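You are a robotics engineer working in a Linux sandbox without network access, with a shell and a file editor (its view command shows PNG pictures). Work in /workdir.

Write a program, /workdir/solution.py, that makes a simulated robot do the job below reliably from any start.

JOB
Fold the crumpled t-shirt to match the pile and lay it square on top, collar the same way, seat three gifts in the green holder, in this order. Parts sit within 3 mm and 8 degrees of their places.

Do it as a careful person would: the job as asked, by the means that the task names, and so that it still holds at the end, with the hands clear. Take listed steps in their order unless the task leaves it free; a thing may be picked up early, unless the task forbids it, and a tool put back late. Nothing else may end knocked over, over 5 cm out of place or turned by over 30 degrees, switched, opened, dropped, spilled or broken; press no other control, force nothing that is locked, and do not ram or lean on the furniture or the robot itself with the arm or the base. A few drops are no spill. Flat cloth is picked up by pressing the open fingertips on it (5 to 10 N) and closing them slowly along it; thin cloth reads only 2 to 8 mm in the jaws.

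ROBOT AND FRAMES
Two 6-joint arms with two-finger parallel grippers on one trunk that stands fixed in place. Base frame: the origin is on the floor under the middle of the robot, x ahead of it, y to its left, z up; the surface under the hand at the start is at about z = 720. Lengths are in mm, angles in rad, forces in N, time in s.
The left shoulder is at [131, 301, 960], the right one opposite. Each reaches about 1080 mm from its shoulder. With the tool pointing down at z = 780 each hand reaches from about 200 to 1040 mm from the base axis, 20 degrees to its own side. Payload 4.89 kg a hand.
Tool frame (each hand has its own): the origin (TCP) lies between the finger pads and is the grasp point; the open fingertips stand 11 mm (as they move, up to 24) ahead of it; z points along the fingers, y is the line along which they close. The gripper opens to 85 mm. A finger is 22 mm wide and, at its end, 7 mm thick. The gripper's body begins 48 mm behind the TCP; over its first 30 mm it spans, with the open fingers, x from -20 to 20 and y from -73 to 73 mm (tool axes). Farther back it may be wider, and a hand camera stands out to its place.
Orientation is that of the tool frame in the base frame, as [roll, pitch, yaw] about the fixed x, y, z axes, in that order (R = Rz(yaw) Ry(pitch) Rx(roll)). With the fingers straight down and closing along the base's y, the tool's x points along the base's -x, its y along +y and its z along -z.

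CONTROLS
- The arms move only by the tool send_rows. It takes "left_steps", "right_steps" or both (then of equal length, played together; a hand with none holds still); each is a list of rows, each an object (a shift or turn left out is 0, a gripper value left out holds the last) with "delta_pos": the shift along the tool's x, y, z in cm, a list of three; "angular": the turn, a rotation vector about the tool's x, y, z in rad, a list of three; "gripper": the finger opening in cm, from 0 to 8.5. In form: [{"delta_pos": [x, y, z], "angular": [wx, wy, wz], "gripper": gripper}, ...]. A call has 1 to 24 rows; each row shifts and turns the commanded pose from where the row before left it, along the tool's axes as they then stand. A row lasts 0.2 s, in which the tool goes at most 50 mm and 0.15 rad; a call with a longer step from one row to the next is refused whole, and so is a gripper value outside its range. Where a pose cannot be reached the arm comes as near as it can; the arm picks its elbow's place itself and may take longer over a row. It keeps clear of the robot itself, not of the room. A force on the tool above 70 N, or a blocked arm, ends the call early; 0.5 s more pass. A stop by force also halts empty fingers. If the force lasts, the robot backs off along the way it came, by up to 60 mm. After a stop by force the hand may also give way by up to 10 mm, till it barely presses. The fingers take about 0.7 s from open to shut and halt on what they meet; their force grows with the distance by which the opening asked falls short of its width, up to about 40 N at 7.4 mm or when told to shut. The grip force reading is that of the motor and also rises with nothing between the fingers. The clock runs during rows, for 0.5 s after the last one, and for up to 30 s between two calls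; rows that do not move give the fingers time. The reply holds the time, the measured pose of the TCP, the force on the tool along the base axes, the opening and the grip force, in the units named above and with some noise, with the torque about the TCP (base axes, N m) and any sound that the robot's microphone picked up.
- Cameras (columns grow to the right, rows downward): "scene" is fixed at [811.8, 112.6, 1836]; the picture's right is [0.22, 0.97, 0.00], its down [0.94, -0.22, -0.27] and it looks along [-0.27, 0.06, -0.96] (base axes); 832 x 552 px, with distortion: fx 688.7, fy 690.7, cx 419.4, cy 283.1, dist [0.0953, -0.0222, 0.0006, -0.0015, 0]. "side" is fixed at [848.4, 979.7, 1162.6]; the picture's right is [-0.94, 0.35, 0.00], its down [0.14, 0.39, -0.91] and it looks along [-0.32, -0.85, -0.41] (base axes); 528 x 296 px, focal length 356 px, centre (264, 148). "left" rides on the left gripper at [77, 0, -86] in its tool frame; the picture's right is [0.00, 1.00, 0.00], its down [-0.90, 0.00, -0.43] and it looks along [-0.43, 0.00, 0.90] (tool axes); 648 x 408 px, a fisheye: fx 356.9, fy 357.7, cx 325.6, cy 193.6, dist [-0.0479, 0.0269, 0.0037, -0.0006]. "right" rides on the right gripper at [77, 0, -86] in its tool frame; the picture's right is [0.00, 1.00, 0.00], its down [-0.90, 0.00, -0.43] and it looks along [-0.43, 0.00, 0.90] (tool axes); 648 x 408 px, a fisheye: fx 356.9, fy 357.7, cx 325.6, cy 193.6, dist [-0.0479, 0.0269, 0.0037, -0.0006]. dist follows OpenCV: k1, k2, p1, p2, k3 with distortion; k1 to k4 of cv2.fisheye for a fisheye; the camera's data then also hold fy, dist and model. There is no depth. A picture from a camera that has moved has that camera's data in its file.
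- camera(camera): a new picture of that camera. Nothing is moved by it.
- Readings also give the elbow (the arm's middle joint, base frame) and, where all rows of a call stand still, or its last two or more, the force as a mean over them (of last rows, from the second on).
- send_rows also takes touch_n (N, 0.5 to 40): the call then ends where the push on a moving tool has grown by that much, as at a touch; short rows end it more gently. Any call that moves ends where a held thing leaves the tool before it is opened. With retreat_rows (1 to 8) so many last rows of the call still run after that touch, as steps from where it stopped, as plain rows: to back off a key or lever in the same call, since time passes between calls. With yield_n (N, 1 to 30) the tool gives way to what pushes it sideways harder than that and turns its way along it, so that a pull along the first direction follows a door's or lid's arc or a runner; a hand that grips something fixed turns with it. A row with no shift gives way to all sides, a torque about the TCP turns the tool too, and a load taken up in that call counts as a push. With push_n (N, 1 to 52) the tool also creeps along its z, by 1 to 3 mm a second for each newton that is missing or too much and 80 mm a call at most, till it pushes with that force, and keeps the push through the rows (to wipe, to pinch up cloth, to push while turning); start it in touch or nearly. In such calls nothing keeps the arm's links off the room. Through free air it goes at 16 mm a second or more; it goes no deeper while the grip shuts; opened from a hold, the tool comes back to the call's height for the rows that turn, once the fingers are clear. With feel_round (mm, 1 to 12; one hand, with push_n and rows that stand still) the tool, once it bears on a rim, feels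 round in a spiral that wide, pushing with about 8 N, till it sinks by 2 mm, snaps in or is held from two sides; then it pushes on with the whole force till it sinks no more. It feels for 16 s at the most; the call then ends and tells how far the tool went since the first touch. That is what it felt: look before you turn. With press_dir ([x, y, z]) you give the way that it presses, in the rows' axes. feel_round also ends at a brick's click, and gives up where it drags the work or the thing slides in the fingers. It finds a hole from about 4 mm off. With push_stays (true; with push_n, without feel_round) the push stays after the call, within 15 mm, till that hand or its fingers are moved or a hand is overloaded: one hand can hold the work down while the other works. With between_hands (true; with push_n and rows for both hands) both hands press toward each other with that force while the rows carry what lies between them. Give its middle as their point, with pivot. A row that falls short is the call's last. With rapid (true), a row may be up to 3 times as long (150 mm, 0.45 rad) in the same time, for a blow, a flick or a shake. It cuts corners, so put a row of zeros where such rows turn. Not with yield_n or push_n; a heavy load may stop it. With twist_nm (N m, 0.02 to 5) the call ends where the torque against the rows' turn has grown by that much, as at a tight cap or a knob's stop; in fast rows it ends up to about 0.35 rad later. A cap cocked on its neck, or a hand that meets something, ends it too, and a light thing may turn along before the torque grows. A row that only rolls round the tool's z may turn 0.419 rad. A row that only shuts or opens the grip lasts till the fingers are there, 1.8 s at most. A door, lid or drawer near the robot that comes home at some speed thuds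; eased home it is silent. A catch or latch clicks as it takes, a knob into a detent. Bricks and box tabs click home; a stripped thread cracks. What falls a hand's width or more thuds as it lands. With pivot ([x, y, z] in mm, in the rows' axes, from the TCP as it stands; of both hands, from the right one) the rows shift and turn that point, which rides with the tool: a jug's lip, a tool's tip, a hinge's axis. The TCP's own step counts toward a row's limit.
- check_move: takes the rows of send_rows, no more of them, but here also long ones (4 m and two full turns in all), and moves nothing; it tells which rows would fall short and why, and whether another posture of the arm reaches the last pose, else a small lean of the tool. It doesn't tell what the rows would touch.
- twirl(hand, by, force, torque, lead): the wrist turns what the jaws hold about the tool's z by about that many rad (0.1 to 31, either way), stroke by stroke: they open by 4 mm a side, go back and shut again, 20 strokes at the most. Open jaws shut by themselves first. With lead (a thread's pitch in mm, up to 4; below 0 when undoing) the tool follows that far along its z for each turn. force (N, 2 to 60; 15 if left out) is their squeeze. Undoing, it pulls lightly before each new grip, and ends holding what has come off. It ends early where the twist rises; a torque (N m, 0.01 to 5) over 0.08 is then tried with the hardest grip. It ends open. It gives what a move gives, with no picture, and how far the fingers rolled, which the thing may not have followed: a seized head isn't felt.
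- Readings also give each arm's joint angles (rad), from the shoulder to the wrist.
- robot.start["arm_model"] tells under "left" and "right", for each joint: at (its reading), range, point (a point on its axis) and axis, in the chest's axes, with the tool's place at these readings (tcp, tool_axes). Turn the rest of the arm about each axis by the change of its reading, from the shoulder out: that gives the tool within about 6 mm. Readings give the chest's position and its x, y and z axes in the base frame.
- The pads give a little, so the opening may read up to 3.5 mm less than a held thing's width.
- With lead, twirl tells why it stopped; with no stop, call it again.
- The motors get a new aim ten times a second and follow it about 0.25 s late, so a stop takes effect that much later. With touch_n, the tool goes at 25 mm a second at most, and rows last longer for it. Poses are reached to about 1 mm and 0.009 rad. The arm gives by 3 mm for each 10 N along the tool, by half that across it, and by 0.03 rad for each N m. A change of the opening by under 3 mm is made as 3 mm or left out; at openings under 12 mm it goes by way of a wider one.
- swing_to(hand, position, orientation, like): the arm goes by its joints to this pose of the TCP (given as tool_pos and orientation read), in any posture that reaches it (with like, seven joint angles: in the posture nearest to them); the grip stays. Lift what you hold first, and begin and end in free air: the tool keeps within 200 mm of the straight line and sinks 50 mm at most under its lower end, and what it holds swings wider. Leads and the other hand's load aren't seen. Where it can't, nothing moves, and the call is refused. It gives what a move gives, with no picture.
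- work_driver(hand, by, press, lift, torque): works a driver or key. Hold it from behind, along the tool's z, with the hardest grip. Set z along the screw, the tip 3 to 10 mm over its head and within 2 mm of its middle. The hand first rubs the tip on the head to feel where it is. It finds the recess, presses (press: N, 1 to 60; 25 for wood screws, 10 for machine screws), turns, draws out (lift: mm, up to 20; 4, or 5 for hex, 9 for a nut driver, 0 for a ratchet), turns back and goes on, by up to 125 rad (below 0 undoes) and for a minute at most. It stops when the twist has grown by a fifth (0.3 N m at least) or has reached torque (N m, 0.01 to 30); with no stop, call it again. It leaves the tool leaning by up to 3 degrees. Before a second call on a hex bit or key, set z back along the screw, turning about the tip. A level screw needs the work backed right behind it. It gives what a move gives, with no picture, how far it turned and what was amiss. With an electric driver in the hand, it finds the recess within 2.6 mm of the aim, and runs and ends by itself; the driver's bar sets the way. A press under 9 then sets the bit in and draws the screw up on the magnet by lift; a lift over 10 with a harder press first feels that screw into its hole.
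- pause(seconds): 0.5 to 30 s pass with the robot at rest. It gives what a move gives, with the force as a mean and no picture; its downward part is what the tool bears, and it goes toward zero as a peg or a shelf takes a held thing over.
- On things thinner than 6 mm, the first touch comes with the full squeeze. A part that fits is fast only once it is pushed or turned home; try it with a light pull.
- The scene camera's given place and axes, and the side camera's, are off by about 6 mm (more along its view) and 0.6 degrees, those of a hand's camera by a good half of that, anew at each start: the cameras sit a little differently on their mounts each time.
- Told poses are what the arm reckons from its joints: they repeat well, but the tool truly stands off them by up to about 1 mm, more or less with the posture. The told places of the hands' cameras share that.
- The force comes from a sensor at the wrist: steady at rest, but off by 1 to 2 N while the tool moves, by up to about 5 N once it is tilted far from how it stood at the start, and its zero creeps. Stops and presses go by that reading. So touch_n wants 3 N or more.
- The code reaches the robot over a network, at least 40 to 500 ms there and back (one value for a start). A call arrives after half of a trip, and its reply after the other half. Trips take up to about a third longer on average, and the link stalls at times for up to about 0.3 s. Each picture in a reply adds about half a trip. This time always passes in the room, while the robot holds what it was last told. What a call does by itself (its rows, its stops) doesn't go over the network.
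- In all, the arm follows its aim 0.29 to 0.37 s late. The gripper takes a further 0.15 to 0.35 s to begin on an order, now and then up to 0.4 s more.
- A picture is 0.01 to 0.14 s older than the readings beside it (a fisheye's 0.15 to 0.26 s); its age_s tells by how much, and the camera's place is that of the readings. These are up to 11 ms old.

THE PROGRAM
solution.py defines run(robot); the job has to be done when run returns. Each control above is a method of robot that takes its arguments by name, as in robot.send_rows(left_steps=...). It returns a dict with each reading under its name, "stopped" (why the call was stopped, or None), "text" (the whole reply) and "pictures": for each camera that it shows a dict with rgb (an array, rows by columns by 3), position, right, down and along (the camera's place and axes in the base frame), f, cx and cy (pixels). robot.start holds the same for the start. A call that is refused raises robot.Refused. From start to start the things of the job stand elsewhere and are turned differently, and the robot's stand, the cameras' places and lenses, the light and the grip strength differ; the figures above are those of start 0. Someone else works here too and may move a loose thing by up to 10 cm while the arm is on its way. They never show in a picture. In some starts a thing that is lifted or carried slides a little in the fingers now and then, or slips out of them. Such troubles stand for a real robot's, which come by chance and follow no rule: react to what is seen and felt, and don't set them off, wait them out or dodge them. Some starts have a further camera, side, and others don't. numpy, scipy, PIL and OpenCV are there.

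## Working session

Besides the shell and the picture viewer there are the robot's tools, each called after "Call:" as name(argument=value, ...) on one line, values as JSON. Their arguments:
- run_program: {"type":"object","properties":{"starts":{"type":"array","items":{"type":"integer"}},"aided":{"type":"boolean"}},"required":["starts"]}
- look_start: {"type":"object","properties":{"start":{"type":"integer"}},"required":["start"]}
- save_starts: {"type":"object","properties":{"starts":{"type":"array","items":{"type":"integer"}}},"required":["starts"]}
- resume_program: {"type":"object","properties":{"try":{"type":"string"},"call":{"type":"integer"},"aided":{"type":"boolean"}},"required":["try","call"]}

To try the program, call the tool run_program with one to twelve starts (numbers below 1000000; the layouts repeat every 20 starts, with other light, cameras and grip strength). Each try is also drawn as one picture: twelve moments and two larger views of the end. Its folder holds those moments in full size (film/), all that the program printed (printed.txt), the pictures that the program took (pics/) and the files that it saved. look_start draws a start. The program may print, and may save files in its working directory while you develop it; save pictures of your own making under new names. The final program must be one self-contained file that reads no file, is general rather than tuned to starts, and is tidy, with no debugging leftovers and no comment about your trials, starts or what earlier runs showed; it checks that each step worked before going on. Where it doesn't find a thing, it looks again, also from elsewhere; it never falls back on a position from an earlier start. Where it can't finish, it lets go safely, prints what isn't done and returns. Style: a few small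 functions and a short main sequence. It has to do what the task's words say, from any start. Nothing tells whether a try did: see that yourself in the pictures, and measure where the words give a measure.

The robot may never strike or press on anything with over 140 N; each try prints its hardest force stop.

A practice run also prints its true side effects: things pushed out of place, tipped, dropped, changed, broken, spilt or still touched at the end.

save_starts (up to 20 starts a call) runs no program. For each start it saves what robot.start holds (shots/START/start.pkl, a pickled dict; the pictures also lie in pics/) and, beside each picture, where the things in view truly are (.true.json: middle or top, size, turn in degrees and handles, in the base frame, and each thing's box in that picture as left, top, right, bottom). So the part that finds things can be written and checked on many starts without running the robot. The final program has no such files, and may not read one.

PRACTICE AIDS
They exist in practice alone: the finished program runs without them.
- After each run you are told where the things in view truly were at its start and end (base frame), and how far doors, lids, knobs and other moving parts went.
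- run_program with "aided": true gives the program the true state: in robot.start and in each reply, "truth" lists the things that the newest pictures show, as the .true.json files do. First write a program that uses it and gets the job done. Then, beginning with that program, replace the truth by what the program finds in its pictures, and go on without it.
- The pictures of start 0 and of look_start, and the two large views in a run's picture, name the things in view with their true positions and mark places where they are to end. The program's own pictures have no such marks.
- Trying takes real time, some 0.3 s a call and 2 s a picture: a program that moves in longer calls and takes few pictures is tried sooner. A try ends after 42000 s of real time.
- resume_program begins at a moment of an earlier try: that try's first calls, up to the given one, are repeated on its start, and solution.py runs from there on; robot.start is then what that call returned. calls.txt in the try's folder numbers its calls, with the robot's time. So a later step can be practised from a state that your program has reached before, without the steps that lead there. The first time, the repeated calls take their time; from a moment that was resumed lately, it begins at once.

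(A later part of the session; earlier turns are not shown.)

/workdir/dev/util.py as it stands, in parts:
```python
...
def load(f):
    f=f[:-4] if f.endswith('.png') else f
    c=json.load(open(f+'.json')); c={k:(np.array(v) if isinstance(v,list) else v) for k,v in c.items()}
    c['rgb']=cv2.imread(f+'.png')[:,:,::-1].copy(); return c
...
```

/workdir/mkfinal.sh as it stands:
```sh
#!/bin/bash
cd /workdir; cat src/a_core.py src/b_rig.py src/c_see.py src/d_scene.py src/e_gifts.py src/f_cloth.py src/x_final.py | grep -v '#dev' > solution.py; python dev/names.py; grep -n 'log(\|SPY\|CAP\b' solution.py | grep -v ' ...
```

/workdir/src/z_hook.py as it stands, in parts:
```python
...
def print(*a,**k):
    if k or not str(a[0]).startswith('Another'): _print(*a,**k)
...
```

View /workdir/runs/036_start5013/film.png

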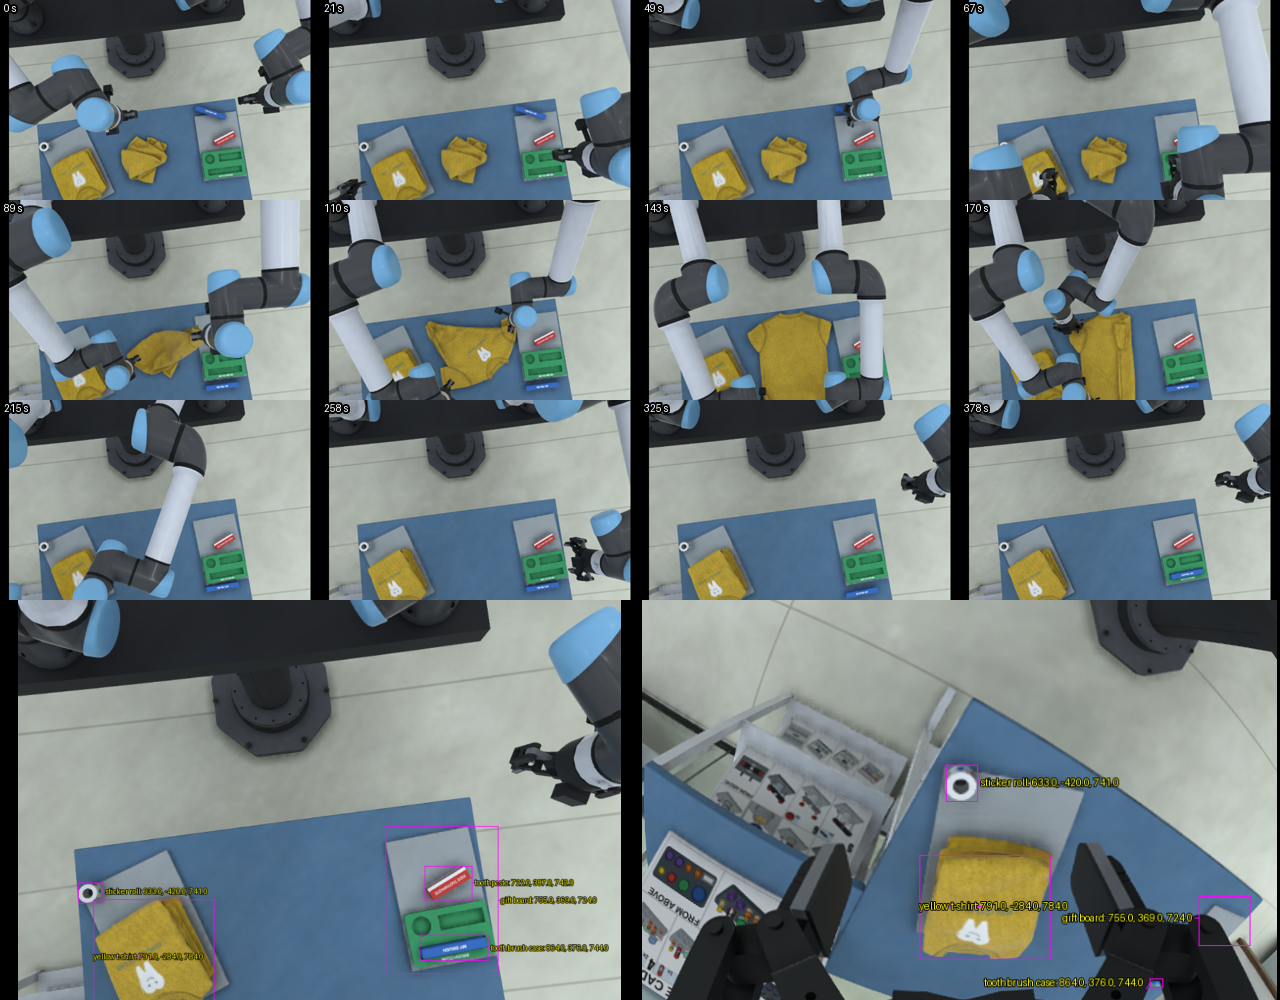

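```bash
cd /workdir; ./mkfinal.sh; cp -r src src_037; grep -n "open(\|pickle\|truth\|#dev" solution.py; python -c "import ast;ast.parse(open('solution.py').read())"
```

```text
undefined []
unused ['run']
1071 solution.py
```

Call:
run_program(starts=[6013,6008,6012,6000,6003,6018,6002,6017,6019,6001,6006,6009])

```text
start 6013: the program ran to its end; ended at 613 s after 323 calls; force stops 0; side effects: none; picture: runs/037_start6013/film.png
truly, at the start (base frame, mm): yellow t-shirt middle [757.0, 5.0, 742.0], its own corners (two of the hem, then the upper outer ends) [[706.0, -18.0, 723.0], [761.0, 11.0, 722.0], [790.0, -56.0, 721.0], [713.0, 121.0, 721.0]], the middle of its top edge [803.0, 41.0, 722.0], 22% lying open; toothbrush case middle [583.0, 347.0, 738.0], turned -116.0 degrees; toothpaste middle [708.0, 392.0, 742.0], turned -70.0 degrees; sticker roll middle [633.0, -420.0, 741.0], turned 32.0 degrees; gift board middle [740.0, 372.0, 724.0], turned -90.0 degrees; gift holder middle [820.0, 372.0, 735.0], turned -90.0 degrees; folded yellow t-shirt middle [801.0, -281.0, 759.0], turned -70.0 degrees; t-shirt board middle [754.0, -294.0, 724.0], turned -71.0 degrees; folded yellow t-shirt middle [798.0, -277.0, 738.0], turned -72.0 degrees
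truly, at the end (base frame, mm): yellow t-shirt middle [787.0, -287.0, 783.0], its own corners (two of the hem, then the upper outer ends) [[824.0, -241.0, 776.0], [848.0, -290.0, 773.0], [855.0, -294.0, 783.0], [825.0, -211.0, 772.0]], the middle of its top edge [906.0, -248.0, 771.0], 29% lying open; toothbrush case middle [850.0, 372.0, 744.0], turned -90.0 degrees; toothpaste middle [792.0, 406.0, 747.0], turned -91.0 degrees; sticker roll middle [792.0, 312.0, 746.0], turned 29.0 degrees; gift board middle [740.0, 372.0, 724.0], turned -90.0 degrees
truly, parts that move: sliding glass door slides from 0 (shut) to 1150 (open) mm: 1150 at the start, 1150 to 1150 on the way, 1150 at the end
Another try at the shirt: a motion was stopped: stopped in row 5 (left hand): the held thing left the tool; the commanded pose is now the measured one
Another try at the sticker roll: the sticker roll was not gripped

start 6008: the program ran to its end; ended at 1723 s after 817 calls; force stops 0; side effects: none; picture: runs/037_start6008/film.png
truly, at the start (base frame, mm): yellow t-shirt middle [757.0, -45.0, 742.0], its own corners (two of the hem, then the upper outer ends) [[706.0, -68.0, 723.0], [761.0, -39.0, 722.0], [790.0, -106.0, 721.0], [713.0, 71.0, 721.0]], the middle of its top edge [802.0, -9.0, 722.0], 22% lying open; toothbrush case middle [573.0, 293.0, 736.0], turned -81.0 degrees; toothpaste middle [665.0, 330.0, 742.0], turned -109.0 degrees; sticker roll middle [605.0, -307.0, 741.0], turned 170.0 degrees; gift board middle [740.0, 322.0, 724.0], turned -90.0 degrees; gift holder middle [820.0, 322.0, 735.0], turned -90.0 degrees
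truly, at the end (base frame, mm): yellow t-shirt middle [808.0, -348.0, 782.0], its own corners (two of the hem, then the upper outer ends) [[855.0, -300.0, 775.0], [865.0, -354.0, 776.0], [908.0, -354.0, 773.0], [863.0, -318.0, 772.0]], the middle of its top edge [922.0, -287.0, 771.0], 29% lying open; toothbrush case middle [850.0, 321.0, 744.0], turned -90.0 degrees; toothpaste middle [792.0, 354.0, 747.0], turned -90.0 degrees; sticker roll middle [791.0, 261.0, 746.0], turned 164.0 degrees; gift board middle [740.0, 322.0, 724.0], turned -90.0 degrees
truly, parts that move: sliding glass door slides from 0 (shut) to 1150 (open) mm: 1150 at the start, 1150 to 1150 on the way, 1150 at the end
Another try at the shirt: it does not lie neatly on the pile
Another try at the shirt: it does not lie neatly on the pile
Another try at the shirt: the shirt does not lie flat on its front
Another try at the shirt: the shirt does not hang by a corner
Another try at the shirt: the shirt does not lie flat on its front
Another try at the shirt: the shirt does not lie flat on its front
Another try at the shirt: the shirt does not hang by a corner
Another try at the shirt: the shirt does not lie flat on its front
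Another try at the shirt: it does not lie neatly on the pile
Another try at the sticker roll: the sticker roll was not gripped

start 6012: the program ran to its end; ended at 798 s after 396 calls; force stops 0; side effects: none; picture: runs/037_start6012/film.png
truly, at the start (base frame, mm): yellow t-shirt middle [757.0, 105.0, 742.0], its own corners (two of the hem, then the upper outer ends) [[706.0, 82.0, 723.0], [761.0, 111.0, 722.0], [790.0, 44.0, 721.0], [713.0, 221.0, 721.0]], the middle of its top edge [803.0, 141.0, 722.0], 22% lying open; toothbrush case middle [605.0, 418.0, 739.0], turned 103.0 degrees; toothpaste middle [695.0, 472.0, 742.0], turned -90.0 degrees; sticker roll middle [589.0, -149.0, 741.0], turned -167.0 degrees; gift board middle [740.0, 472.0, 724.0], turned -90.0 degrees; gift holder middle [820.0, 472.0, 735.0], turned -90.0 degrees
truly, at the end (base frame, mm): yellow t-shirt middle [785.0, -236.0, 782.0], its own corners (two of the hem, then the upper outer ends) [[851.0, -203.0, 775.0], [858.0, -280.0, 780.0], [859.0, -235.0, 770.0], [858.0, -190.0, 779.0]], the middle of its top edge [907.0, -227.0, 771.0], 28% lying open; toothbrush case middle [850.0, 472.0, 744.0], turned 90.0 degrees; toothpaste middle [792.0, 504.0, 747.0], turned -90.0 degrees; sticker roll middle [793.0, 412.0, 746.0], turned 106.0 degrees; gift board middle [740.0, 472.0, 724.0], turned -90.0 degrees; gift holder middle [820.0, 472.0, 735.0], turned -90.0 degrees
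truly, parts that move: sliding glass door slides from 0 (shut) to 1150 (open) mm: 1150 at the start, 1150 to 1150 on the way, 1150 at the end
Another try at the shirt: it does not lie neatly on the pile
Another try at the shirt: the shirt does not lie flat on its front
Another try at the toothpaste: the toothpaste was not gripped

start 6000: the program ran to its end; ended at 473 s after 252 calls; force stops 0; side effects: none; picture: runs/037_start6000/film.png
truly, at the start (base frame, mm): yellow t-shirt middle [757.0, 105.0, 742.0], its own corners (two of the hem, then the upper outer ends) [[706.0, 82.0, 723.0], [761.0, 111.0, 722.0], [790.0, 44.0, 721.0], [713.0, 221.0, 721.0]], the middle of its top edge [803.0, 141.0, 722.0], 22% lying open; toothbrush case middle [598.0, 380.0, 739.0], turned 86.0 degrees; toothpaste middle [723.0, 502.0, 742.0], turned 99.0 degrees; sticker roll middle [590.0, -321.0, 738.0], turned 52.0 degrees; gift board middle [740.0, 472.0, 724.0], turned -90.0 degrees; gift holder middle [820.0, 472.0, 735.0], turned -90.0 degrees
truly, at the end (base frame, mm): yellow t-shirt middle [812.0, -237.0, 782.0], its own corners (two of the hem, then the upper outer ends) [[878.0, -221.0, 773.0], [875.0, -268.0, 775.0], [883.0, -285.0, 773.0], [881.0, -178.0, 772.0]], the middle of its top edge [935.0, -225.0, 768.0], 29% lying open; toothbrush case middle [850.0, 471.0, 744.0], turned 90.0 degrees; toothpaste middle [792.0, 504.0, 747.0], turned 90.0 degrees; sticker roll middle [792.0, 411.0, 746.0], turned 32.0 degrees; gift board middle [740.0, 472.0, 724.0], turned -90.0 degrees; gift holder middle [820.0, 471.0, 735.0], turned -90.0 degrees
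truly, parts that move: sliding glass door slides from 0 (shut) to 1150 (open) mm: 1150 at the start, 1150 to 1150 on the way, 1150 at the end
Another try at the toothpaste: the toothpaste was not gripped
Another try at the sticker roll: a motion was stopped: stopped in row 14 (right hand): the held thing left the tool; the commanded pose is now the measured one

start 6003: the program ran to its end; ended at 478 s after 257 calls; force stops 0; side effects: none; picture: runs/037_start6003/film.png
truly, at the start (base frame, mm): yellow t-shirt middle [707.0, 5.0, 742.0], its own corners (two of the hem, then the upper outer ends) [[656.0, -18.0, 723.0], [711.0, 11.0, 722.0], [740.0, -56.0, 721.0], [663.0, 121.0, 721.0]], the middle of its top edge [753.0, 41.0, 722.0], 22% lying open; toothbrush case middle [520.0, 326.0, 736.0], turned -110.0 degrees; toothpaste middle [645.0, 372.0, 742.0], turned -90.0 degrees; sticker roll middle [602.0, -353.0, 741.0], turned 119.0 degrees; t-shirt board middle [765.0, -290.0, 724.0], turned -89.0 degrees; folded yellow t-shirt middle [813.0, -292.0, 759.0], turned -88.0 degrees; folded yellow t-shirt middle [811.0, -288.0, 738.0], turned -91.0 degrees; gift board middle [690.0, 372.0, 724.0], turned -90.0 degrees; gift holder middle [770.0, 372.0, 735.0], turned -90.0 degrees
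truly, at the end (base frame, mm): yellow t-shirt middle [802.0, -295.0, 783.0], its own corners (two of the hem, then the upper outer ends) [[874.0, -275.0, 777.0], [863.0, -314.0, 782.0], [860.0, -337.0, 786.0], [874.0, -248.0, 780.0]], the middle of its top edge [925.0, -302.0, 771.0], 28% lying open; toothbrush case middle [800.0, 373.0, 744.0], turned -90.0 degrees; toothpaste middle [741.0, 405.0, 747.0], turned -90.0 degrees; sticker roll middle [742.0, 312.0, 746.0], turned 119.0 degrees; gift board middle [690.0, 372.0, 724.0], turned -90.0 degrees
truly, parts that move: sliding glass door slides from 0 (shut) to 1150 (open) mm: 1150 at the start, 1150 to 1150 on the way, 1150 at the end

start 6018: the program ran to its end; ended at 455 s after 231 calls; force stops 0; side effects: none; picture: runs/037_start6018/film.png
truly, at the start (base frame, mm): yellow t-shirt middle [757.0, 55.0, 742.0], its own corners (two of the hem, then the upper outer ends) [[706.0, 32.0, 723.0], [761.0, 61.0, 722.0], [790.0, -6.0, 721.0], [713.0, 171.0, 721.0]], the middle of its top edge [803.0, 91.0, 722.0], 22% lying open; toothbrush case middle [574.0, 349.0, 736.0], turned -102.0 degrees; toothpaste middle [695.0, 422.0, 742.0], turned -90.0 degrees; sticker roll middle [621.0, -225.0, 741.0], turned 163.0 degrees; gift board middle [740.0, 422.0, 724.0], turned -90.0 degrees
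truly, at the end (base frame, mm): yellow t-shirt middle [814.0, -285.0, 783.0], its own corners (two of the hem, then the upper outer ends) [[885.0, -245.0, 774.0], [872.0, -298.0, 777.0], [866.0, -357.0, 777.0], [885.0, -230.0, 778.0]], the middle of its top edge [939.0, -279.0, 771.0], 27% lying open; toothbrush case middle [850.0, 421.0, 744.0], turned -90.0 degrees; toothpaste middle [793.0, 455.0, 747.0], turned -90.0 degrees; sticker roll middle [793.0, 363.0, 746.0], turned 75.0 degrees; gift board middle [740.0, 422.0, 724.0], turned -90.0 degrees
truly, parts that move: sliding glass door slides from 0 (shut) to 1150 (open) mm: 1150 at the start, 1150 to 1150 on the way, 1150 at the end
Another try at the toothpaste: the toothpaste was not gripped

start 6002: the program ran to its end; ended at 445 s after 215 calls; force stops 0; side effects: none; picture: runs/037_start6002/film.png
truly, at the start (base frame, mm): yellow t-shirt middle [707.0, -45.0, 742.0], its own corners (two of the hem, then the upper outer ends) [[656.0, -68.0, 723.0], [711.0, -39.0, 722.0], [740.0, -106.0, 721.0], [663.0, 71.0, 721.0]], the middle of its top edge [752.0, -9.0, 722.0], 22% lying open; toothbrush case middle [580.0, 322.0, 739.0], turned -90.0 degrees; toothpaste middle [513.0, 248.0, 734.0], turned -99.0 degrees; sticker roll middle [540.0, -294.0, 741.0], turned -86.0 degrees; gift board middle [690.0, 322.0, 724.0], turned -90.0 degrees; gift holder middle [770.0, 322.0, 735.0], turned -90.0 degrees; folded yellow t-shirt middle [765.0, -328.0, 759.0], turned -77.0 degrees; folded yellow t-shirt middle [764.0, -318.0, 738.0], turned -80.0 degrees; t-shirt board middle [718.0, -334.0, 724.0], turned -78.0 degrees
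truly, at the end (base frame, mm): yellow t-shirt middle [750.0, -332.0, 783.0], its own corners (two of the hem, then the upper outer ends) [[802.0, -302.0, 775.0], [819.0, -355.0, 773.0], [820.0, -376.0, 784.0], [808.0, -259.0, 771.0]], the middle of its top edge [875.0, -309.0, 771.0], 30% lying open; toothbrush case middle [800.0, 322.0, 744.0], turned -90.0 degrees; toothpaste middle [743.0, 355.0, 747.0], turned -90.0 degrees; sticker roll middle [743.0, 261.0, 746.0], turned -174.0 degrees; gift board middle [690.0, 321.0, 724.0], turned -90.0 degrees; t-shirt board middle [718.0, -334.0, 724.0], turned -78.0 degrees
truly, parts that move: sliding glass door slides from 0 (shut) to 1150 (open) mm: 1150 at the start, 1150 to 1150 on the way, 1150 at the end

start 6017: the program ran to its end; ended at 574 s after 279 calls; force stops 0; side effects: none; picture: runs/037_start6017/film.png
truly, at the start (base frame, mm): yellow t-shirt middle [657.0, -95.0, 742.0], its own corners (two of the hem, then the upper outer ends) [[606.0, -118.0, 723.0], [661.0, -89.0, 722.0], [689.0, -156.0, 721.0], [613.0, 21.0, 721.0]], the middle of its top edge [702.0, -59.0, 722.0], 22% lying open; toothbrush case middle [530.0, 272.0, 739.0], turned -90.0 degrees; toothpaste middle [595.0, 272.0, 742.0], turned -90.0 degrees; sticker roll middle [563.0, -315.0, 737.0], turned -159.0 degrees; gift board middle [640.0, 272.0, 724.0], turned -90.0 degrees; gift holder middle [720.0, 272.0, 735.0], turned -90.0 degrees
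truly, at the end (base frame, mm): yellow t-shirt middle [743.0, -446.0, 784.0], its own corners (two of the hem, then the upper outer ends) [[815.0, -433.0, 777.0], [810.0, -464.0, 778.0], [796.0, -496.0, 787.0], [813.0, -390.0, 776.0]], the middle of its top edge [863.0, -458.0, 771.0], 28% lying open; toothbrush case middle [751.0, 272.0, 744.0], turned -90.0 degrees; toothpaste middle [693.0, 304.0, 747.0], turned -90.0 degrees; sticker roll middle [693.0, 212.0, 746.0], turned -61.0 degrees
truly, parts that move: sliding glass door slides from 0 (shut) to 1150 (open) mm: 1150 at the start, 1150 to 1150 on the way, 1150 at the end
Another try at the toothpaste: a motion was stopped: stopped in row 6 (left hand): the held thing left the tool; the commanded pose is now the measured one

start 6019: the program ran to its end; ended at 1063 s after 502 calls; force stops 0; side effects: none; picture: runs/037_start6019/film.png
truly, at the start (base frame, mm): yellow t-shirt middle [757.0, -95.0, 742.0], its own corners (two of the hem, then the upper outer ends) [[706.0, -118.0, 723.0], [761.0, -89.0, 722.0], [789.0, -156.0, 721.0], [713.0, 21.0, 721.0]], the middle of its top edge [802.0, -59.0, 722.0], 22% lying open; toothbrush case middle [596.0, 292.0, 739.0], turned -47.0 degrees; toothpaste middle [695.0, 272.0, 742.0], turned -90.0 degrees; sticker roll middle [642.0, -380.0, 741.0], turned 49.0 degrees; gift board middle [740.0, 272.0, 724.0], turned -90.0 degrees; gift holder middle [820.0, 272.0, 735.0], turned -90.0 degrees
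truly, at the end (base frame, mm): yellow t-shirt middle [845.0, -354.0, 784.0], its own corners (two of the hem, then the upper outer ends) [[902.0, -304.0, 772.0], [911.0, -363.0, 776.0], [914.0, -399.0, 774.0], [909.0, -289.0, 771.0]], the middle of its top edge [963.0, -339.0, 771.0], 30% lying open; toothbrush case middle [845.0, 268.0, 744.0], turned -85.0 degrees; toothpaste middle [784.0, 296.0, 747.0], turned -85.0 degrees; sticker roll middle [792.0, 203.0, 746.0], turned 51.0 degrees
truly, parts that move: sliding glass door slides from 0 (shut) to 1150 (open) mm: 1150 at the start, 1150 to 1150 on the way, 1150 at the end
Another try at the shirt: the shirt does not lie flat on its front
Another try at the shirt: the shirt does not lie flat on its front
Another try at the shirt: the shirt does not lie flat on its front
Another try at the shirt: the shirt does not lie flat on its front
Another try at the toothpaste: a motion was stopped: stopped in row 5 (left hand): the held thing left the tool; the commanded pose is now the measured one

start 6001: the program ran to its end; ended at 377 s after 210 calls; force stops 0; side effects: none; picture: runs/037_start6001/film.png
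truly, at the start (base frame, mm): yellow t-shirt middle [657.0, -95.0, 742.0], its own corners (two of the hem, then the upper outer ends) [[606.0, -118.0, 723.0], [661.0, -89.0, 722.0], [689.0, -156.0, 721.0], [613.0, 21.0, 721.0]], the middle of its top edge [702.0, -59.0, 722.0], 22% lying open; toothbrush case middle [494.0, 244.0, 739.0], turned -91.0 degrees; toothpaste middle [588.0, 321.0, 742.0], turned 13.0 degrees; sticker roll middle [489.0, -342.0, 741.0], turned -156.0 degrees; folded yellow t-shirt middle [694.0, -423.0, 759.0], turned -85.0 degrees; folded yellow t-shirt middle [694.0, -416.0, 738.0], turned -87.0 degrees; t-shirt board middle [646.0, -423.0, 724.0], turned -86.0 degrees; gift board middle [640.0, 272.0, 724.0], turned -90.0 degrees; gift holder middle [720.0, 272.0, 735.0], turned -90.0 degrees
truly, at the end (base frame, mm): yellow t-shirt middle [684.0, -426.0, 784.0], its own corners (two of the hem, then the upper outer ends) [[742.0, -400.0, 778.0], [760.0, -456.0, 777.0], [754.0, -435.0, 777.0], [758.0, -409.0, 781.0]], the middle of its top edge [800.0, -417.0, 771.0], 27% lying open; toothbrush case middle [750.0, 272.0, 744.0], turned -90.0 degrees; toothpaste middle [693.0, 305.0, 747.0], turned -90.0 degrees; sticker roll middle [693.0, 212.0, 746.0], turned 112.0 degrees; folded yellow t-shirt middle [694.0, -423.0, 759.0], turned -85.0 degrees; t-shirt board middle [646.0, -423.0, 724.0], turned -86.0 degrees; folded yellow t-shirt middle [694.0, -416.0, 738.0], turned -87.0 degrees
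truly, parts that move: sliding glass door slides from 0 (shut) to 1150 (open) mm: 1150 at the start, 1150 to 1150 on the way, 1150 at the end

start 6006: the program ran to its end; ended at 444 s after 238 calls; force stops 0; side effects: none; picture: runs/037_start6006/film.png
truly, at the start (base frame, mm): yellow t-shirt middle [757.0, 5.0, 742.0], its own corners (two of the hem, then the upper outer ends) [[706.0, -18.0, 723.0], [761.0, 11.0, 722.0], [790.0, -56.0, 721.0], [713.0, 121.0, 721.0]], the middle of its top edge [803.0, 41.0, 722.0], 22% lying open; toothbrush case middle [606.0, 458.0, 739.0], turned -177.0 degrees; toothpaste middle [695.0, 372.0, 742.0], turned -90.0 degrees; sticker roll middle [670.0, -379.0, 741.0], turned 75.0 degrees; gift board middle [740.0, 372.0, 724.0], turned -90.0 degrees; gift holder middle [820.0, 372.0, 735.0], turned -90.0 degrees
truly, at the end (base frame, mm): yellow t-shirt middle [834.0, -261.0, 784.0], its own corners (two of the hem, then the upper outer ends) [[894.0, -200.0, 774.0], [910.0, -269.0, 777.0], [915.0, -319.0, 771.0], [892.0, -203.0, 782.0]], the middle of its top edge [946.0, -214.0, 771.0], 28% lying open; toothbrush case middle [855.0, 369.0, 744.0], turned 94.0 degrees; toothpaste middle [795.0, 398.0, 747.0], turned -86.0 degrees; sticker roll middle [802.0, 306.0, 746.0], turned 78.0 degrees; gift board middle [746.0, 362.0, 724.0], turned -86.0 degrees
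truly, parts that move: sliding glass door slides from 0 (shut) to 1150 (open) mm: 1150 at the start, 1150 to 1150 on the way, 1150 at the end

start 6009: the program ran to its end; ended at 518 s after 266 calls; force stops 0; side effects: none; picture: runs/037_start6009/film.png
truly, at the start (base frame, mm): yellow t-shirt middle [707.0, -45.0, 742.0], its own corners (two of the hem, then the upper outer ends) [[656.0, -68.0, 723.0], [711.0, -39.0, 722.0], [740.0, -106.0, 721.0], [663.0, 71.0, 721.0]], the middle of its top edge [752.0, -9.0, 722.0], 22% lying open; toothbrush case middle [558.0, 394.0, 739.0], turned -12.0 degrees; toothpaste middle [668.0, 365.0, 742.0], turned 88.0 degrees; sticker roll middle [598.0, -293.0, 741.0], turned 2.0 degrees; gift board middle [690.0, 322.0, 724.0], turned -90.0 degrees; gift holder middle [770.0, 322.0, 735.0], turned -90.0 degrees
truly, at the end (base frame, mm): yellow t-shirt middle [781.0, -323.0, 784.0], its own corners (two of the hem, then the upper outer ends) [[829.0, -305.0, 782.0], [825.0, -370.0, 788.0], [852.0, -324.0, 771.0], [843.0, -292.0, 774.0]], the middle of its top edge [903.0, -303.0, 769.0], 28% lying open; toothbrush case middle [800.0, 322.0, 744.0], turned -90.0 degrees; toothpaste middle [742.0, 355.0, 747.0], turned 90.0 degrees; sticker roll middle [742.0, 262.0, 746.0], turned 2.0 degrees; gift board middle [690.0, 322.0, 724.0], turned -90.0 degrees
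truly, parts that move: sliding glass door slides from 0 (shut) to 1150 (open) mm: 1150 at the start, 1150 to 1150 on the way, 1150 at the end
Another try at the toothpaste: the toothpaste was not gripped
Another try at the toothpaste: a motion was stopped: stopped in row 6 (left hand): the held thing left the tool; the commanded pose is now the measured one
```

```bash
cd /workdir; cat dev/tops3.py; echo ------; cat dev/pock2.py; echo -----; python dev/tops3.py 037; ls runs/037_start6019
```

```text
exec(open('/workdir/dev/cl.py').read())
import json
def load(f):
    j=json.load(open(f[:-3]+'json')); j=j.get('camera',j) if isinstance(j.get('camera'),dict) else j
    c={k:(np.array(v,float) if isinstance(v,list) else v) for k,v in j.items()}; c['rgb']=np.ascontiguousarray(cv2.imread(f)[...,::-1])
    c['tint']=tints(c['rgb']); c['clear']=np.ones(c['rgb'].shape[:2],np.float32); return c
ims=[]
for run in sorted(sum([glob.glob(f'/workdir/runs/{a}_start*') for a in sys.argv[1:]],[])):
    pile=None; res=[]
    for f in sorted(glob.glob(run+'/pics/*_right.png'))[7:]:
        j=json.load(open(f[:-3]+'json')); p=np.array(j['position']); a=np.array(j['along']); r=np.array(j['right']); d=np.array(j['down'])
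        Rt=np.linalg.solve(np.array([[0,1,0],[-.9,0,-.43],[-.43,0,.9]]),np.array([r,d,a])).T; w=Rt@vec(-.24,0,.97)
        if abs((p+420*w)[2]-762)<4 and (p+420*w)[1]<-100:
            c=load(f); plan=Plan([c],p+420*w,200,762); pile=spot_pile(plan,plan.seen) or pile
        elif abs((p+470*w)[2]-780)<4 and pile and np.linalg.norm((p+470*w-pile.centre)[:2])<20:
            c=load(f); cloth=Cloth(Plan([c],pile.centre,200,780)); u,v=pile.local(cloth.outline); lu,lv=np.mean(pile.local(cloth.logo),axis=1)
            res.append((c,pile,f"pile {pile.length:.0f}x{pile.width:.0f} over {max(np.abs(u).max()-pile.length/2,np.abs(v).max()-pile.width/2):.1f} | beyond pile (229x189): far {u.max()-114.5:.0f} near {-u.min()-114.5:.0f} left {v.max()-94.5:.0f} right {-v.min()-94.5:.0f} | logo {lu:.0f} {lv:.0f}"))
    for k,(c,pile,txt) in enumerate(res):
        print(run[-4:],'final' if k==len(res)-1 else 'rejected',txt)
        plan,im=rgbplan([c],pile.centre,150,780); im=np.ascontiguousarray(im[::-1,::-1]); q=Box(pile.centre,pile.yaw,229,189).corners()
        cv2.polylines(im,[np.int32([[300-x for x in px(plan,p)] for p in q])],True,(0,0,255),1)
        ims.append(label(im,run[-4:]+('' if k==len(res)-1 else ' rejected')))
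sheet(ims,5)
------
import numpy as np
# board (x,y,yaw), brush, paste, roll
D={4001:((640,272,-90),(750,272),(693,305),(693,212)),
4003:((690,372,-90),(801,372),(743,404),(743,312)),
4005:((640,472,-90),(749,472),(692,504),(690,411)),
4007:((740,322,-90),(850,321),(792,354),(792,262)),
4009:((690,322,-90),(800,321),(742,354),(743,262)),
4013:((748,367,-87.6),(857,370),(798,401),(803,308)),
4015:((740,372,-90),(850,371),(792,404),(793,311)),
4017:((640,272,-90),(750,272),(692,304),(692,212)),
4000:((740,472,-90),(851,471),(792,505),(792,413)),
4006:((741,371,-90),(851,372),(792,404),(793,312)),
4012:((740,472,-90),(851,471),(793,505),(792,413))}
for k,(b,*g) in D.items():
    a=np.radians(b[2]+90); R=np.array([[np.cos(a),-np.sin(a)],[np.sin(a),np.cos(a)]])
    print(k,[round(float(np.linalg.norm(np.array(p[:2])-np.array(b[:2])-R@np.array(o))),1) for p,o in zip(g,((110,0),(52,33),(52,-60)))])
g=np.array([(860,275),(802,305),(805,213)]); o=np.array([(110,0),(52,33),(52,-60)]); a=np.radians(2.5); R=np.array([[np.cos(a),-np.sin(a)],[np.sin(a),np.cos(a)]])
print('4019 implied board centre',g-o@R.T)
-----
6000 final pile 220x182 over 9.3 | beyond pile (229x189): far 5 near 4 left 1 right 1 | logo 25 3
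6001 final pile 218x180 over 8.4 | beyond pile (229x189): far 3 near 3 left -6 right 3 | logo 20 -4
6002 final pile 218x181 over 13.1 | beyond pile (229x189): far 3 near 8 left 4 right 4 | logo 22 -3
6003 final pile 220x181 over 10.6 | beyond pile (229x189): far 6 near 1 left -6 right 7 | logo 25 -7
6006 final pile 220x182 over 11.7 | beyond pile (229x189): far 1 near 7 left 3 right -3 | logo 17 6
6008 rejected pile 219x180 over 15.9 | beyond pile (229x189): far 5 near 11 left 4 right -8 | logo 21 18
6008 rejected pile 218x180 over 15.9 | beyond pile (229x189): far 10 near 6 left 9 right -8 | logo 30 24
6008 rejected pile 218x180 over 14.6 | beyond pile (229x189): far 3 near 9 left 10 right 3 | logo 19 17
6008 final pile 218x180 over 18.9 | beyond pile (229x189): far 8 near 14 left -3 right 1 | logo 17 11
6009 final pile 222x183 over 9.9 | beyond pile (229x189): far 6 near 4 left 3 right -2 | logo 28 10
6012 rejected pile 220x182 over 15.9 | beyond pile (229x189): far 7 near 6 left -7 right 12 | logo 26 -18
6012 final pile 220x182 over 16.8 | beyond pile (229x189): far 5 near 8 left -8 right 13 | logo 22 -5
6013 final pile 218x179 over 15.9 | beyond pile (229x189): far 2 near 10 left -4 right 9 | logo 18 -6
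6017 final pile 216x179 over 11.3 | beyond pile (229x189): far 1 near 1 left 6 right -8 | logo 20 -1
6018 final pile 220x183 over 7.6 | beyond pile (229x189): far 2 near 3 left -6 right 0 | logo 23 -8
6019 final pile 218x181 over 10.3 | beyond pile (229x189): far 4 near 2 left 6 right 3 | logo 20 -2
calls.txt
film
film.png
pics
printed.txt
solution.py
```

View /workdir/view/a.png

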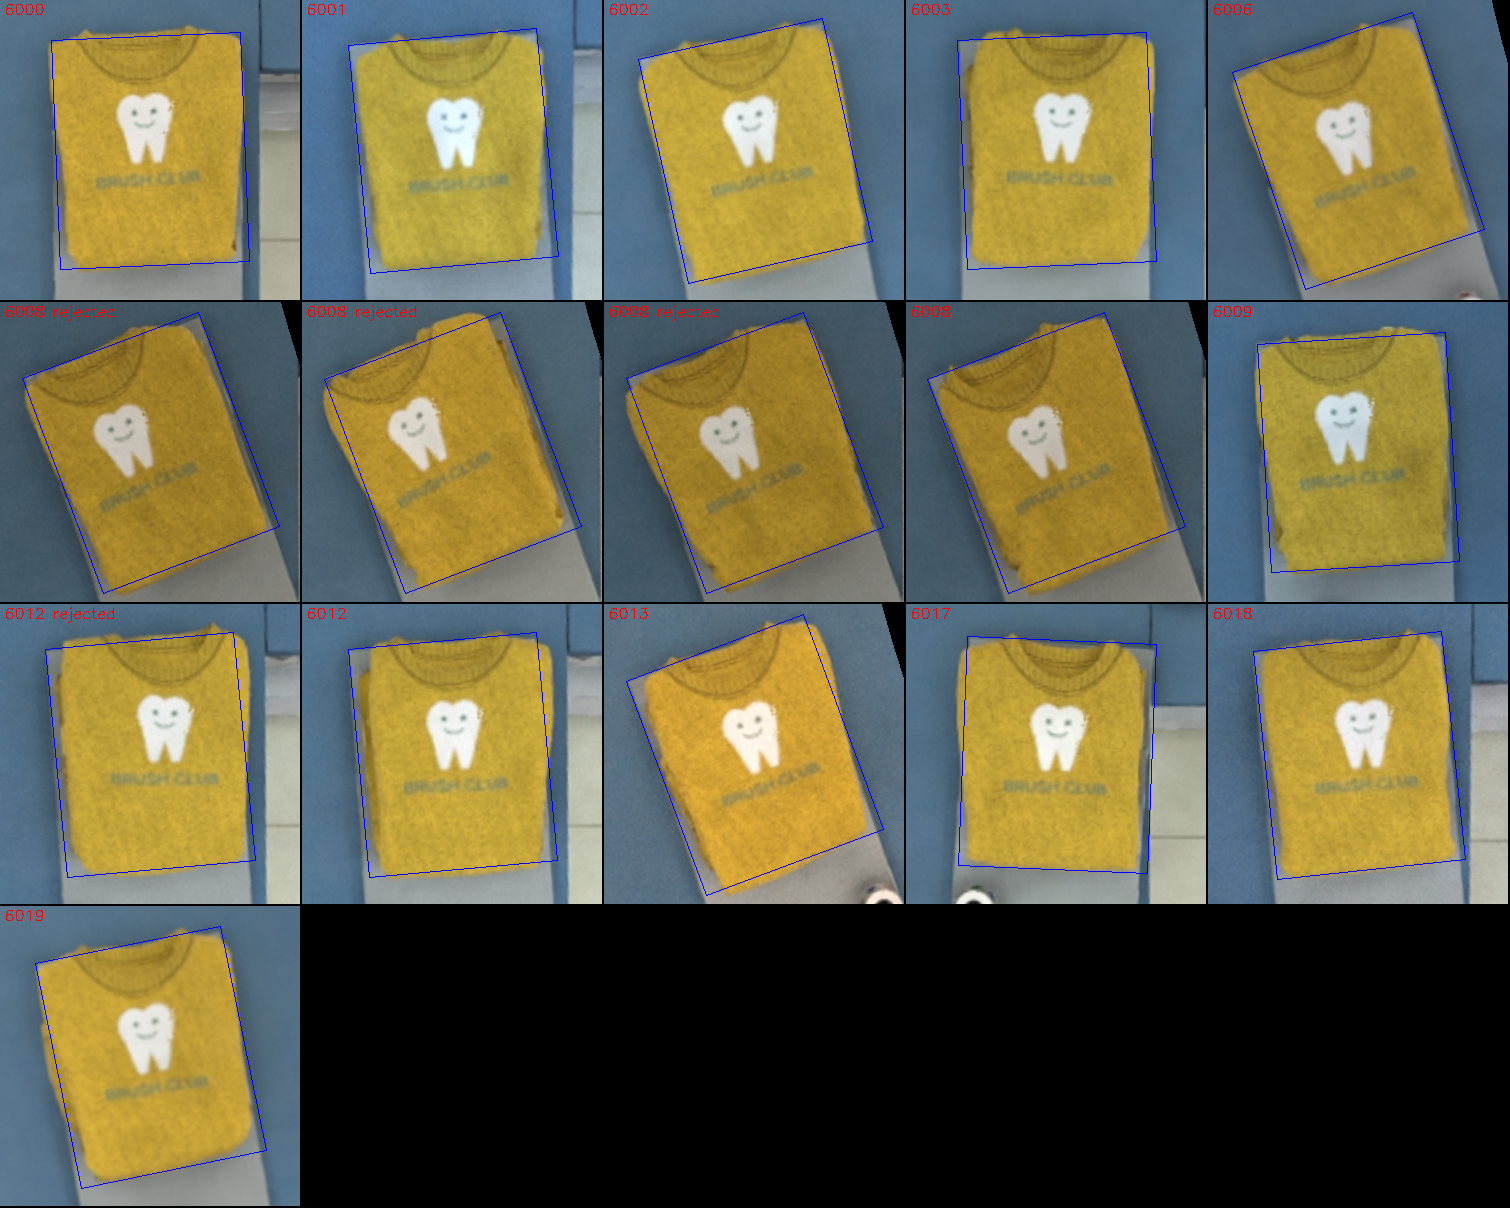

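```bash
cd /workdir; cat > dev/pock37.py <<'E'
import numpy as np
D={6013:((740,372,-90),(850,372,-90),(792,406,-91),(792,312)),
6008:((740,322,-90),(850,321,-90),(792,354,-90),(791,261)),
6012:((740,472,-90),(850,472,90),(792,504,-90),(793,412)),
6000:((740,472,-90),(850,471,90),(792,504,90),(792,411)),
6003:((690,372,-90),(800,373,-90),(741,405,-90),(742,312)),
6018:((740,422,-90),(850,421,-90),(793,455,-90),(793,363)),
6002:((690,321,-90),(800,322,-90),(743,355,-90),(743,261)),
6017:((640,272,-90),(751,272,-90),(693,304,-90),(693,212)),
6001:((640,272,-90),(750,272,-90),(693,305,-90),(693,212)),
6006:((746,362,-86),(855,369,94),(795,398,-86),(802,306)),
6009:((690,322,-90),(800,322,-90),(742,355,90),(742,262))}
O=np.array(((110,0),(52,33),(52,-60)))
for k,(b,*g) in D.items():
    a=np.radians(b[2]+90); R=np.array([[np.cos(a),-np.sin(a)],[np.sin(a),np.cos(a)]])
    print(k,[round(float(np.linalg.norm(np.array(p[:2])-np.array(b[:2])-R@o)),1) for p,o in zip(g,O)])
g=np.array([(845,268),(784,296),(792,203)]); a=np.radians(5); R=np.array([[np.cos(a),-np.sin(a)],[np.sin(a),np.cos(a)]])
print('6019 implied board centre',g-O@R.T)
E
python dev/pock37.py
```

```text
6013 [0.0, 1.0, 0.0]
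6008 [1.0, 1.0, 1.4]
6012 [0.0, 1.0, 1.0]
6000 [1.0, 1.0, 1.0]
6003 [1.0, 1.0, 0.0]
6018 [1.0, 1.0, 1.4]
6002 [1.0, 1.4, 1.0]
6017 [1.0, 1.4, 1.0]
6001 [0.0, 1.0, 1.0]
6006 [1.0, 0.8, 0.2]
6009 [0.0, 0.0, 0.0]
6019 implied board centre [[735.41858321 258.4128683 ]
 [735.07401521 258.59347634]
 [734.96853113 258.23958326]]
```

View /workdir/runs/037_start6019/film.png

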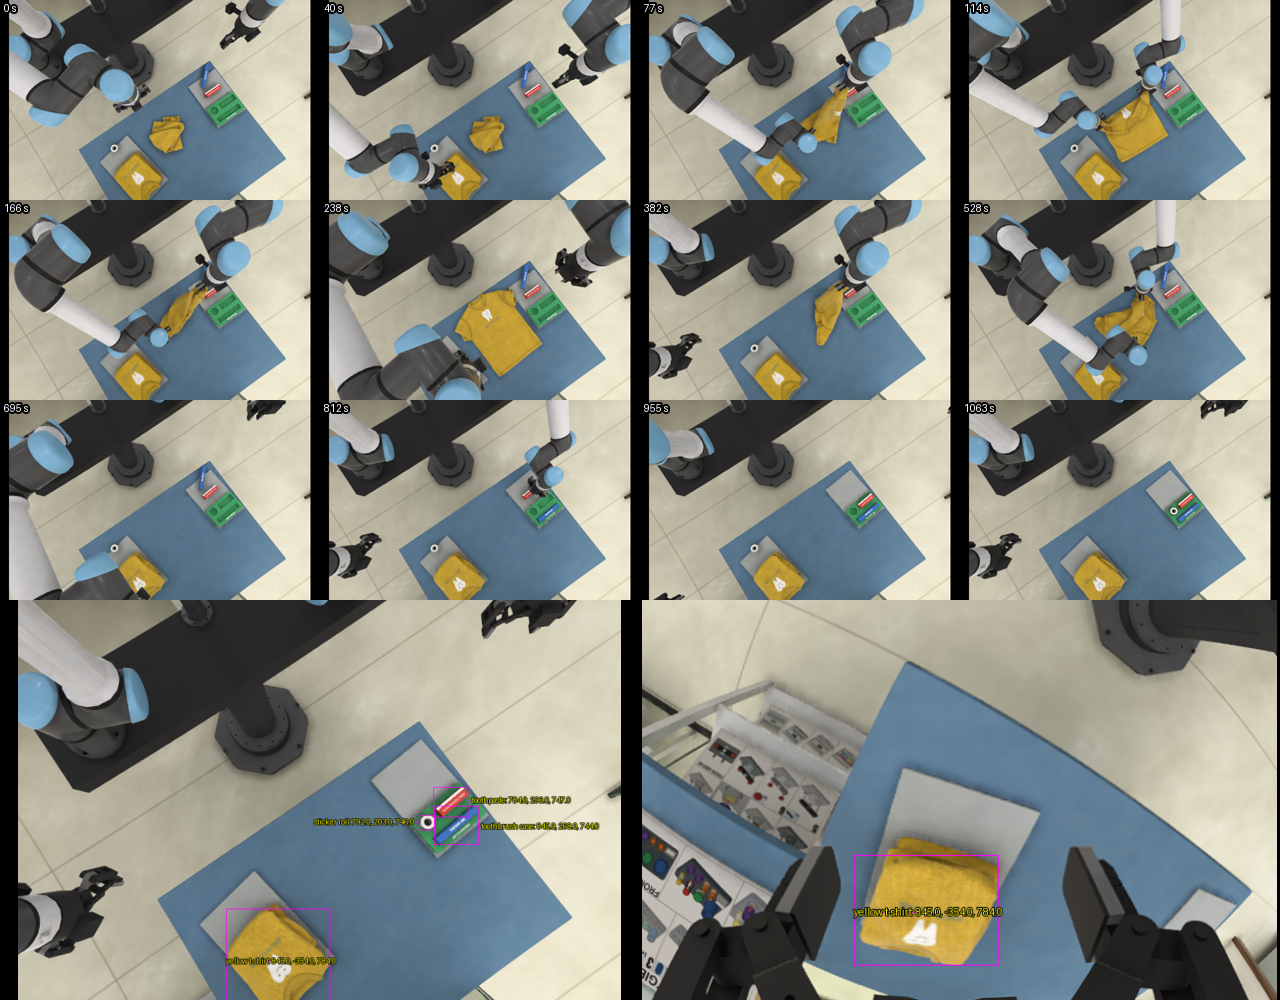

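```bash
cd /workdir; python - <<'E'
import glob,json,collections
c=collections.Counter()
for f in glob.glob('shots/*/pics/*.true.json')+glob.glob('shots/*/*.true.json'):
    j=json.load(open(f))
    L=j if isinstance(j,list) else next(v for v in j.values() if isinstance(v,list))
    for t in L:
        if isinstance(t,dict) and t.get('name','').startswith('folded'):
            c[(tuple(t.get('size',[])),round(t['centre'][2]))]+=1
print(c)
E
cat dev/story2.py; cat runs/037_start6008/printed.txt; ls runs/037_start6008/pics | wc -l
```

```text
Counter({((189.0, 229.0, 21.0), 759): 212, ((189.0, 229.0, 21.0), 738): 180})
exec(open('/workdir/dev/cl.py').read())
run=f'/workdir/runs/{sys.argv[1]}'; cx,cy=map(float,sys.argv[2:4]); lo,hi=map(int,sys.argv[4:6]); size=int(sys.argv[6]) if len(sys.argv)>6 else 220
ims=[]
for f in sorted(glob.glob(run+'/pics/*_left.png')):
    n=int(os.path.basename(f)[:3]); g=run+f'/pics/{n+1:03d}_right.png'
    if lo<=n<=hi and os.path.exists(g):
        cs=[{**load(x),'clear':np.ones((408,648),np.float32)} for x in (f,g)]
        if abs(cs[0]['position'][2]-1240)>70: continue
        plan,im=rgbplan(cs,vec(cx,cy),290,724); ims.append(label(cv2.resize(im[::-1,::-1],(size,size),interpolation=cv2.INTER_AREA),str(n)))
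sheet(ims,8)
Another try at the shirt: it does not lie neatly on the pile
Another try at the shirt: it does not lie neatly on the pile
Another try at the shirt: the shirt does not lie flat on its front
Another try at the shirt: the shirt does not hang by a corner
Another try at the shirt: the shirt does not lie flat on its front
Another try at the shirt: the shirt does not lie flat on its front
Another try at the shirt: the shirt does not hang by a corner
Another try at the shirt: the shirt does not lie flat on its front
Another try at the shirt: it does not lie neatly on the pile
Another try at the sticker roll: the sticker roll was not gripped
378
```

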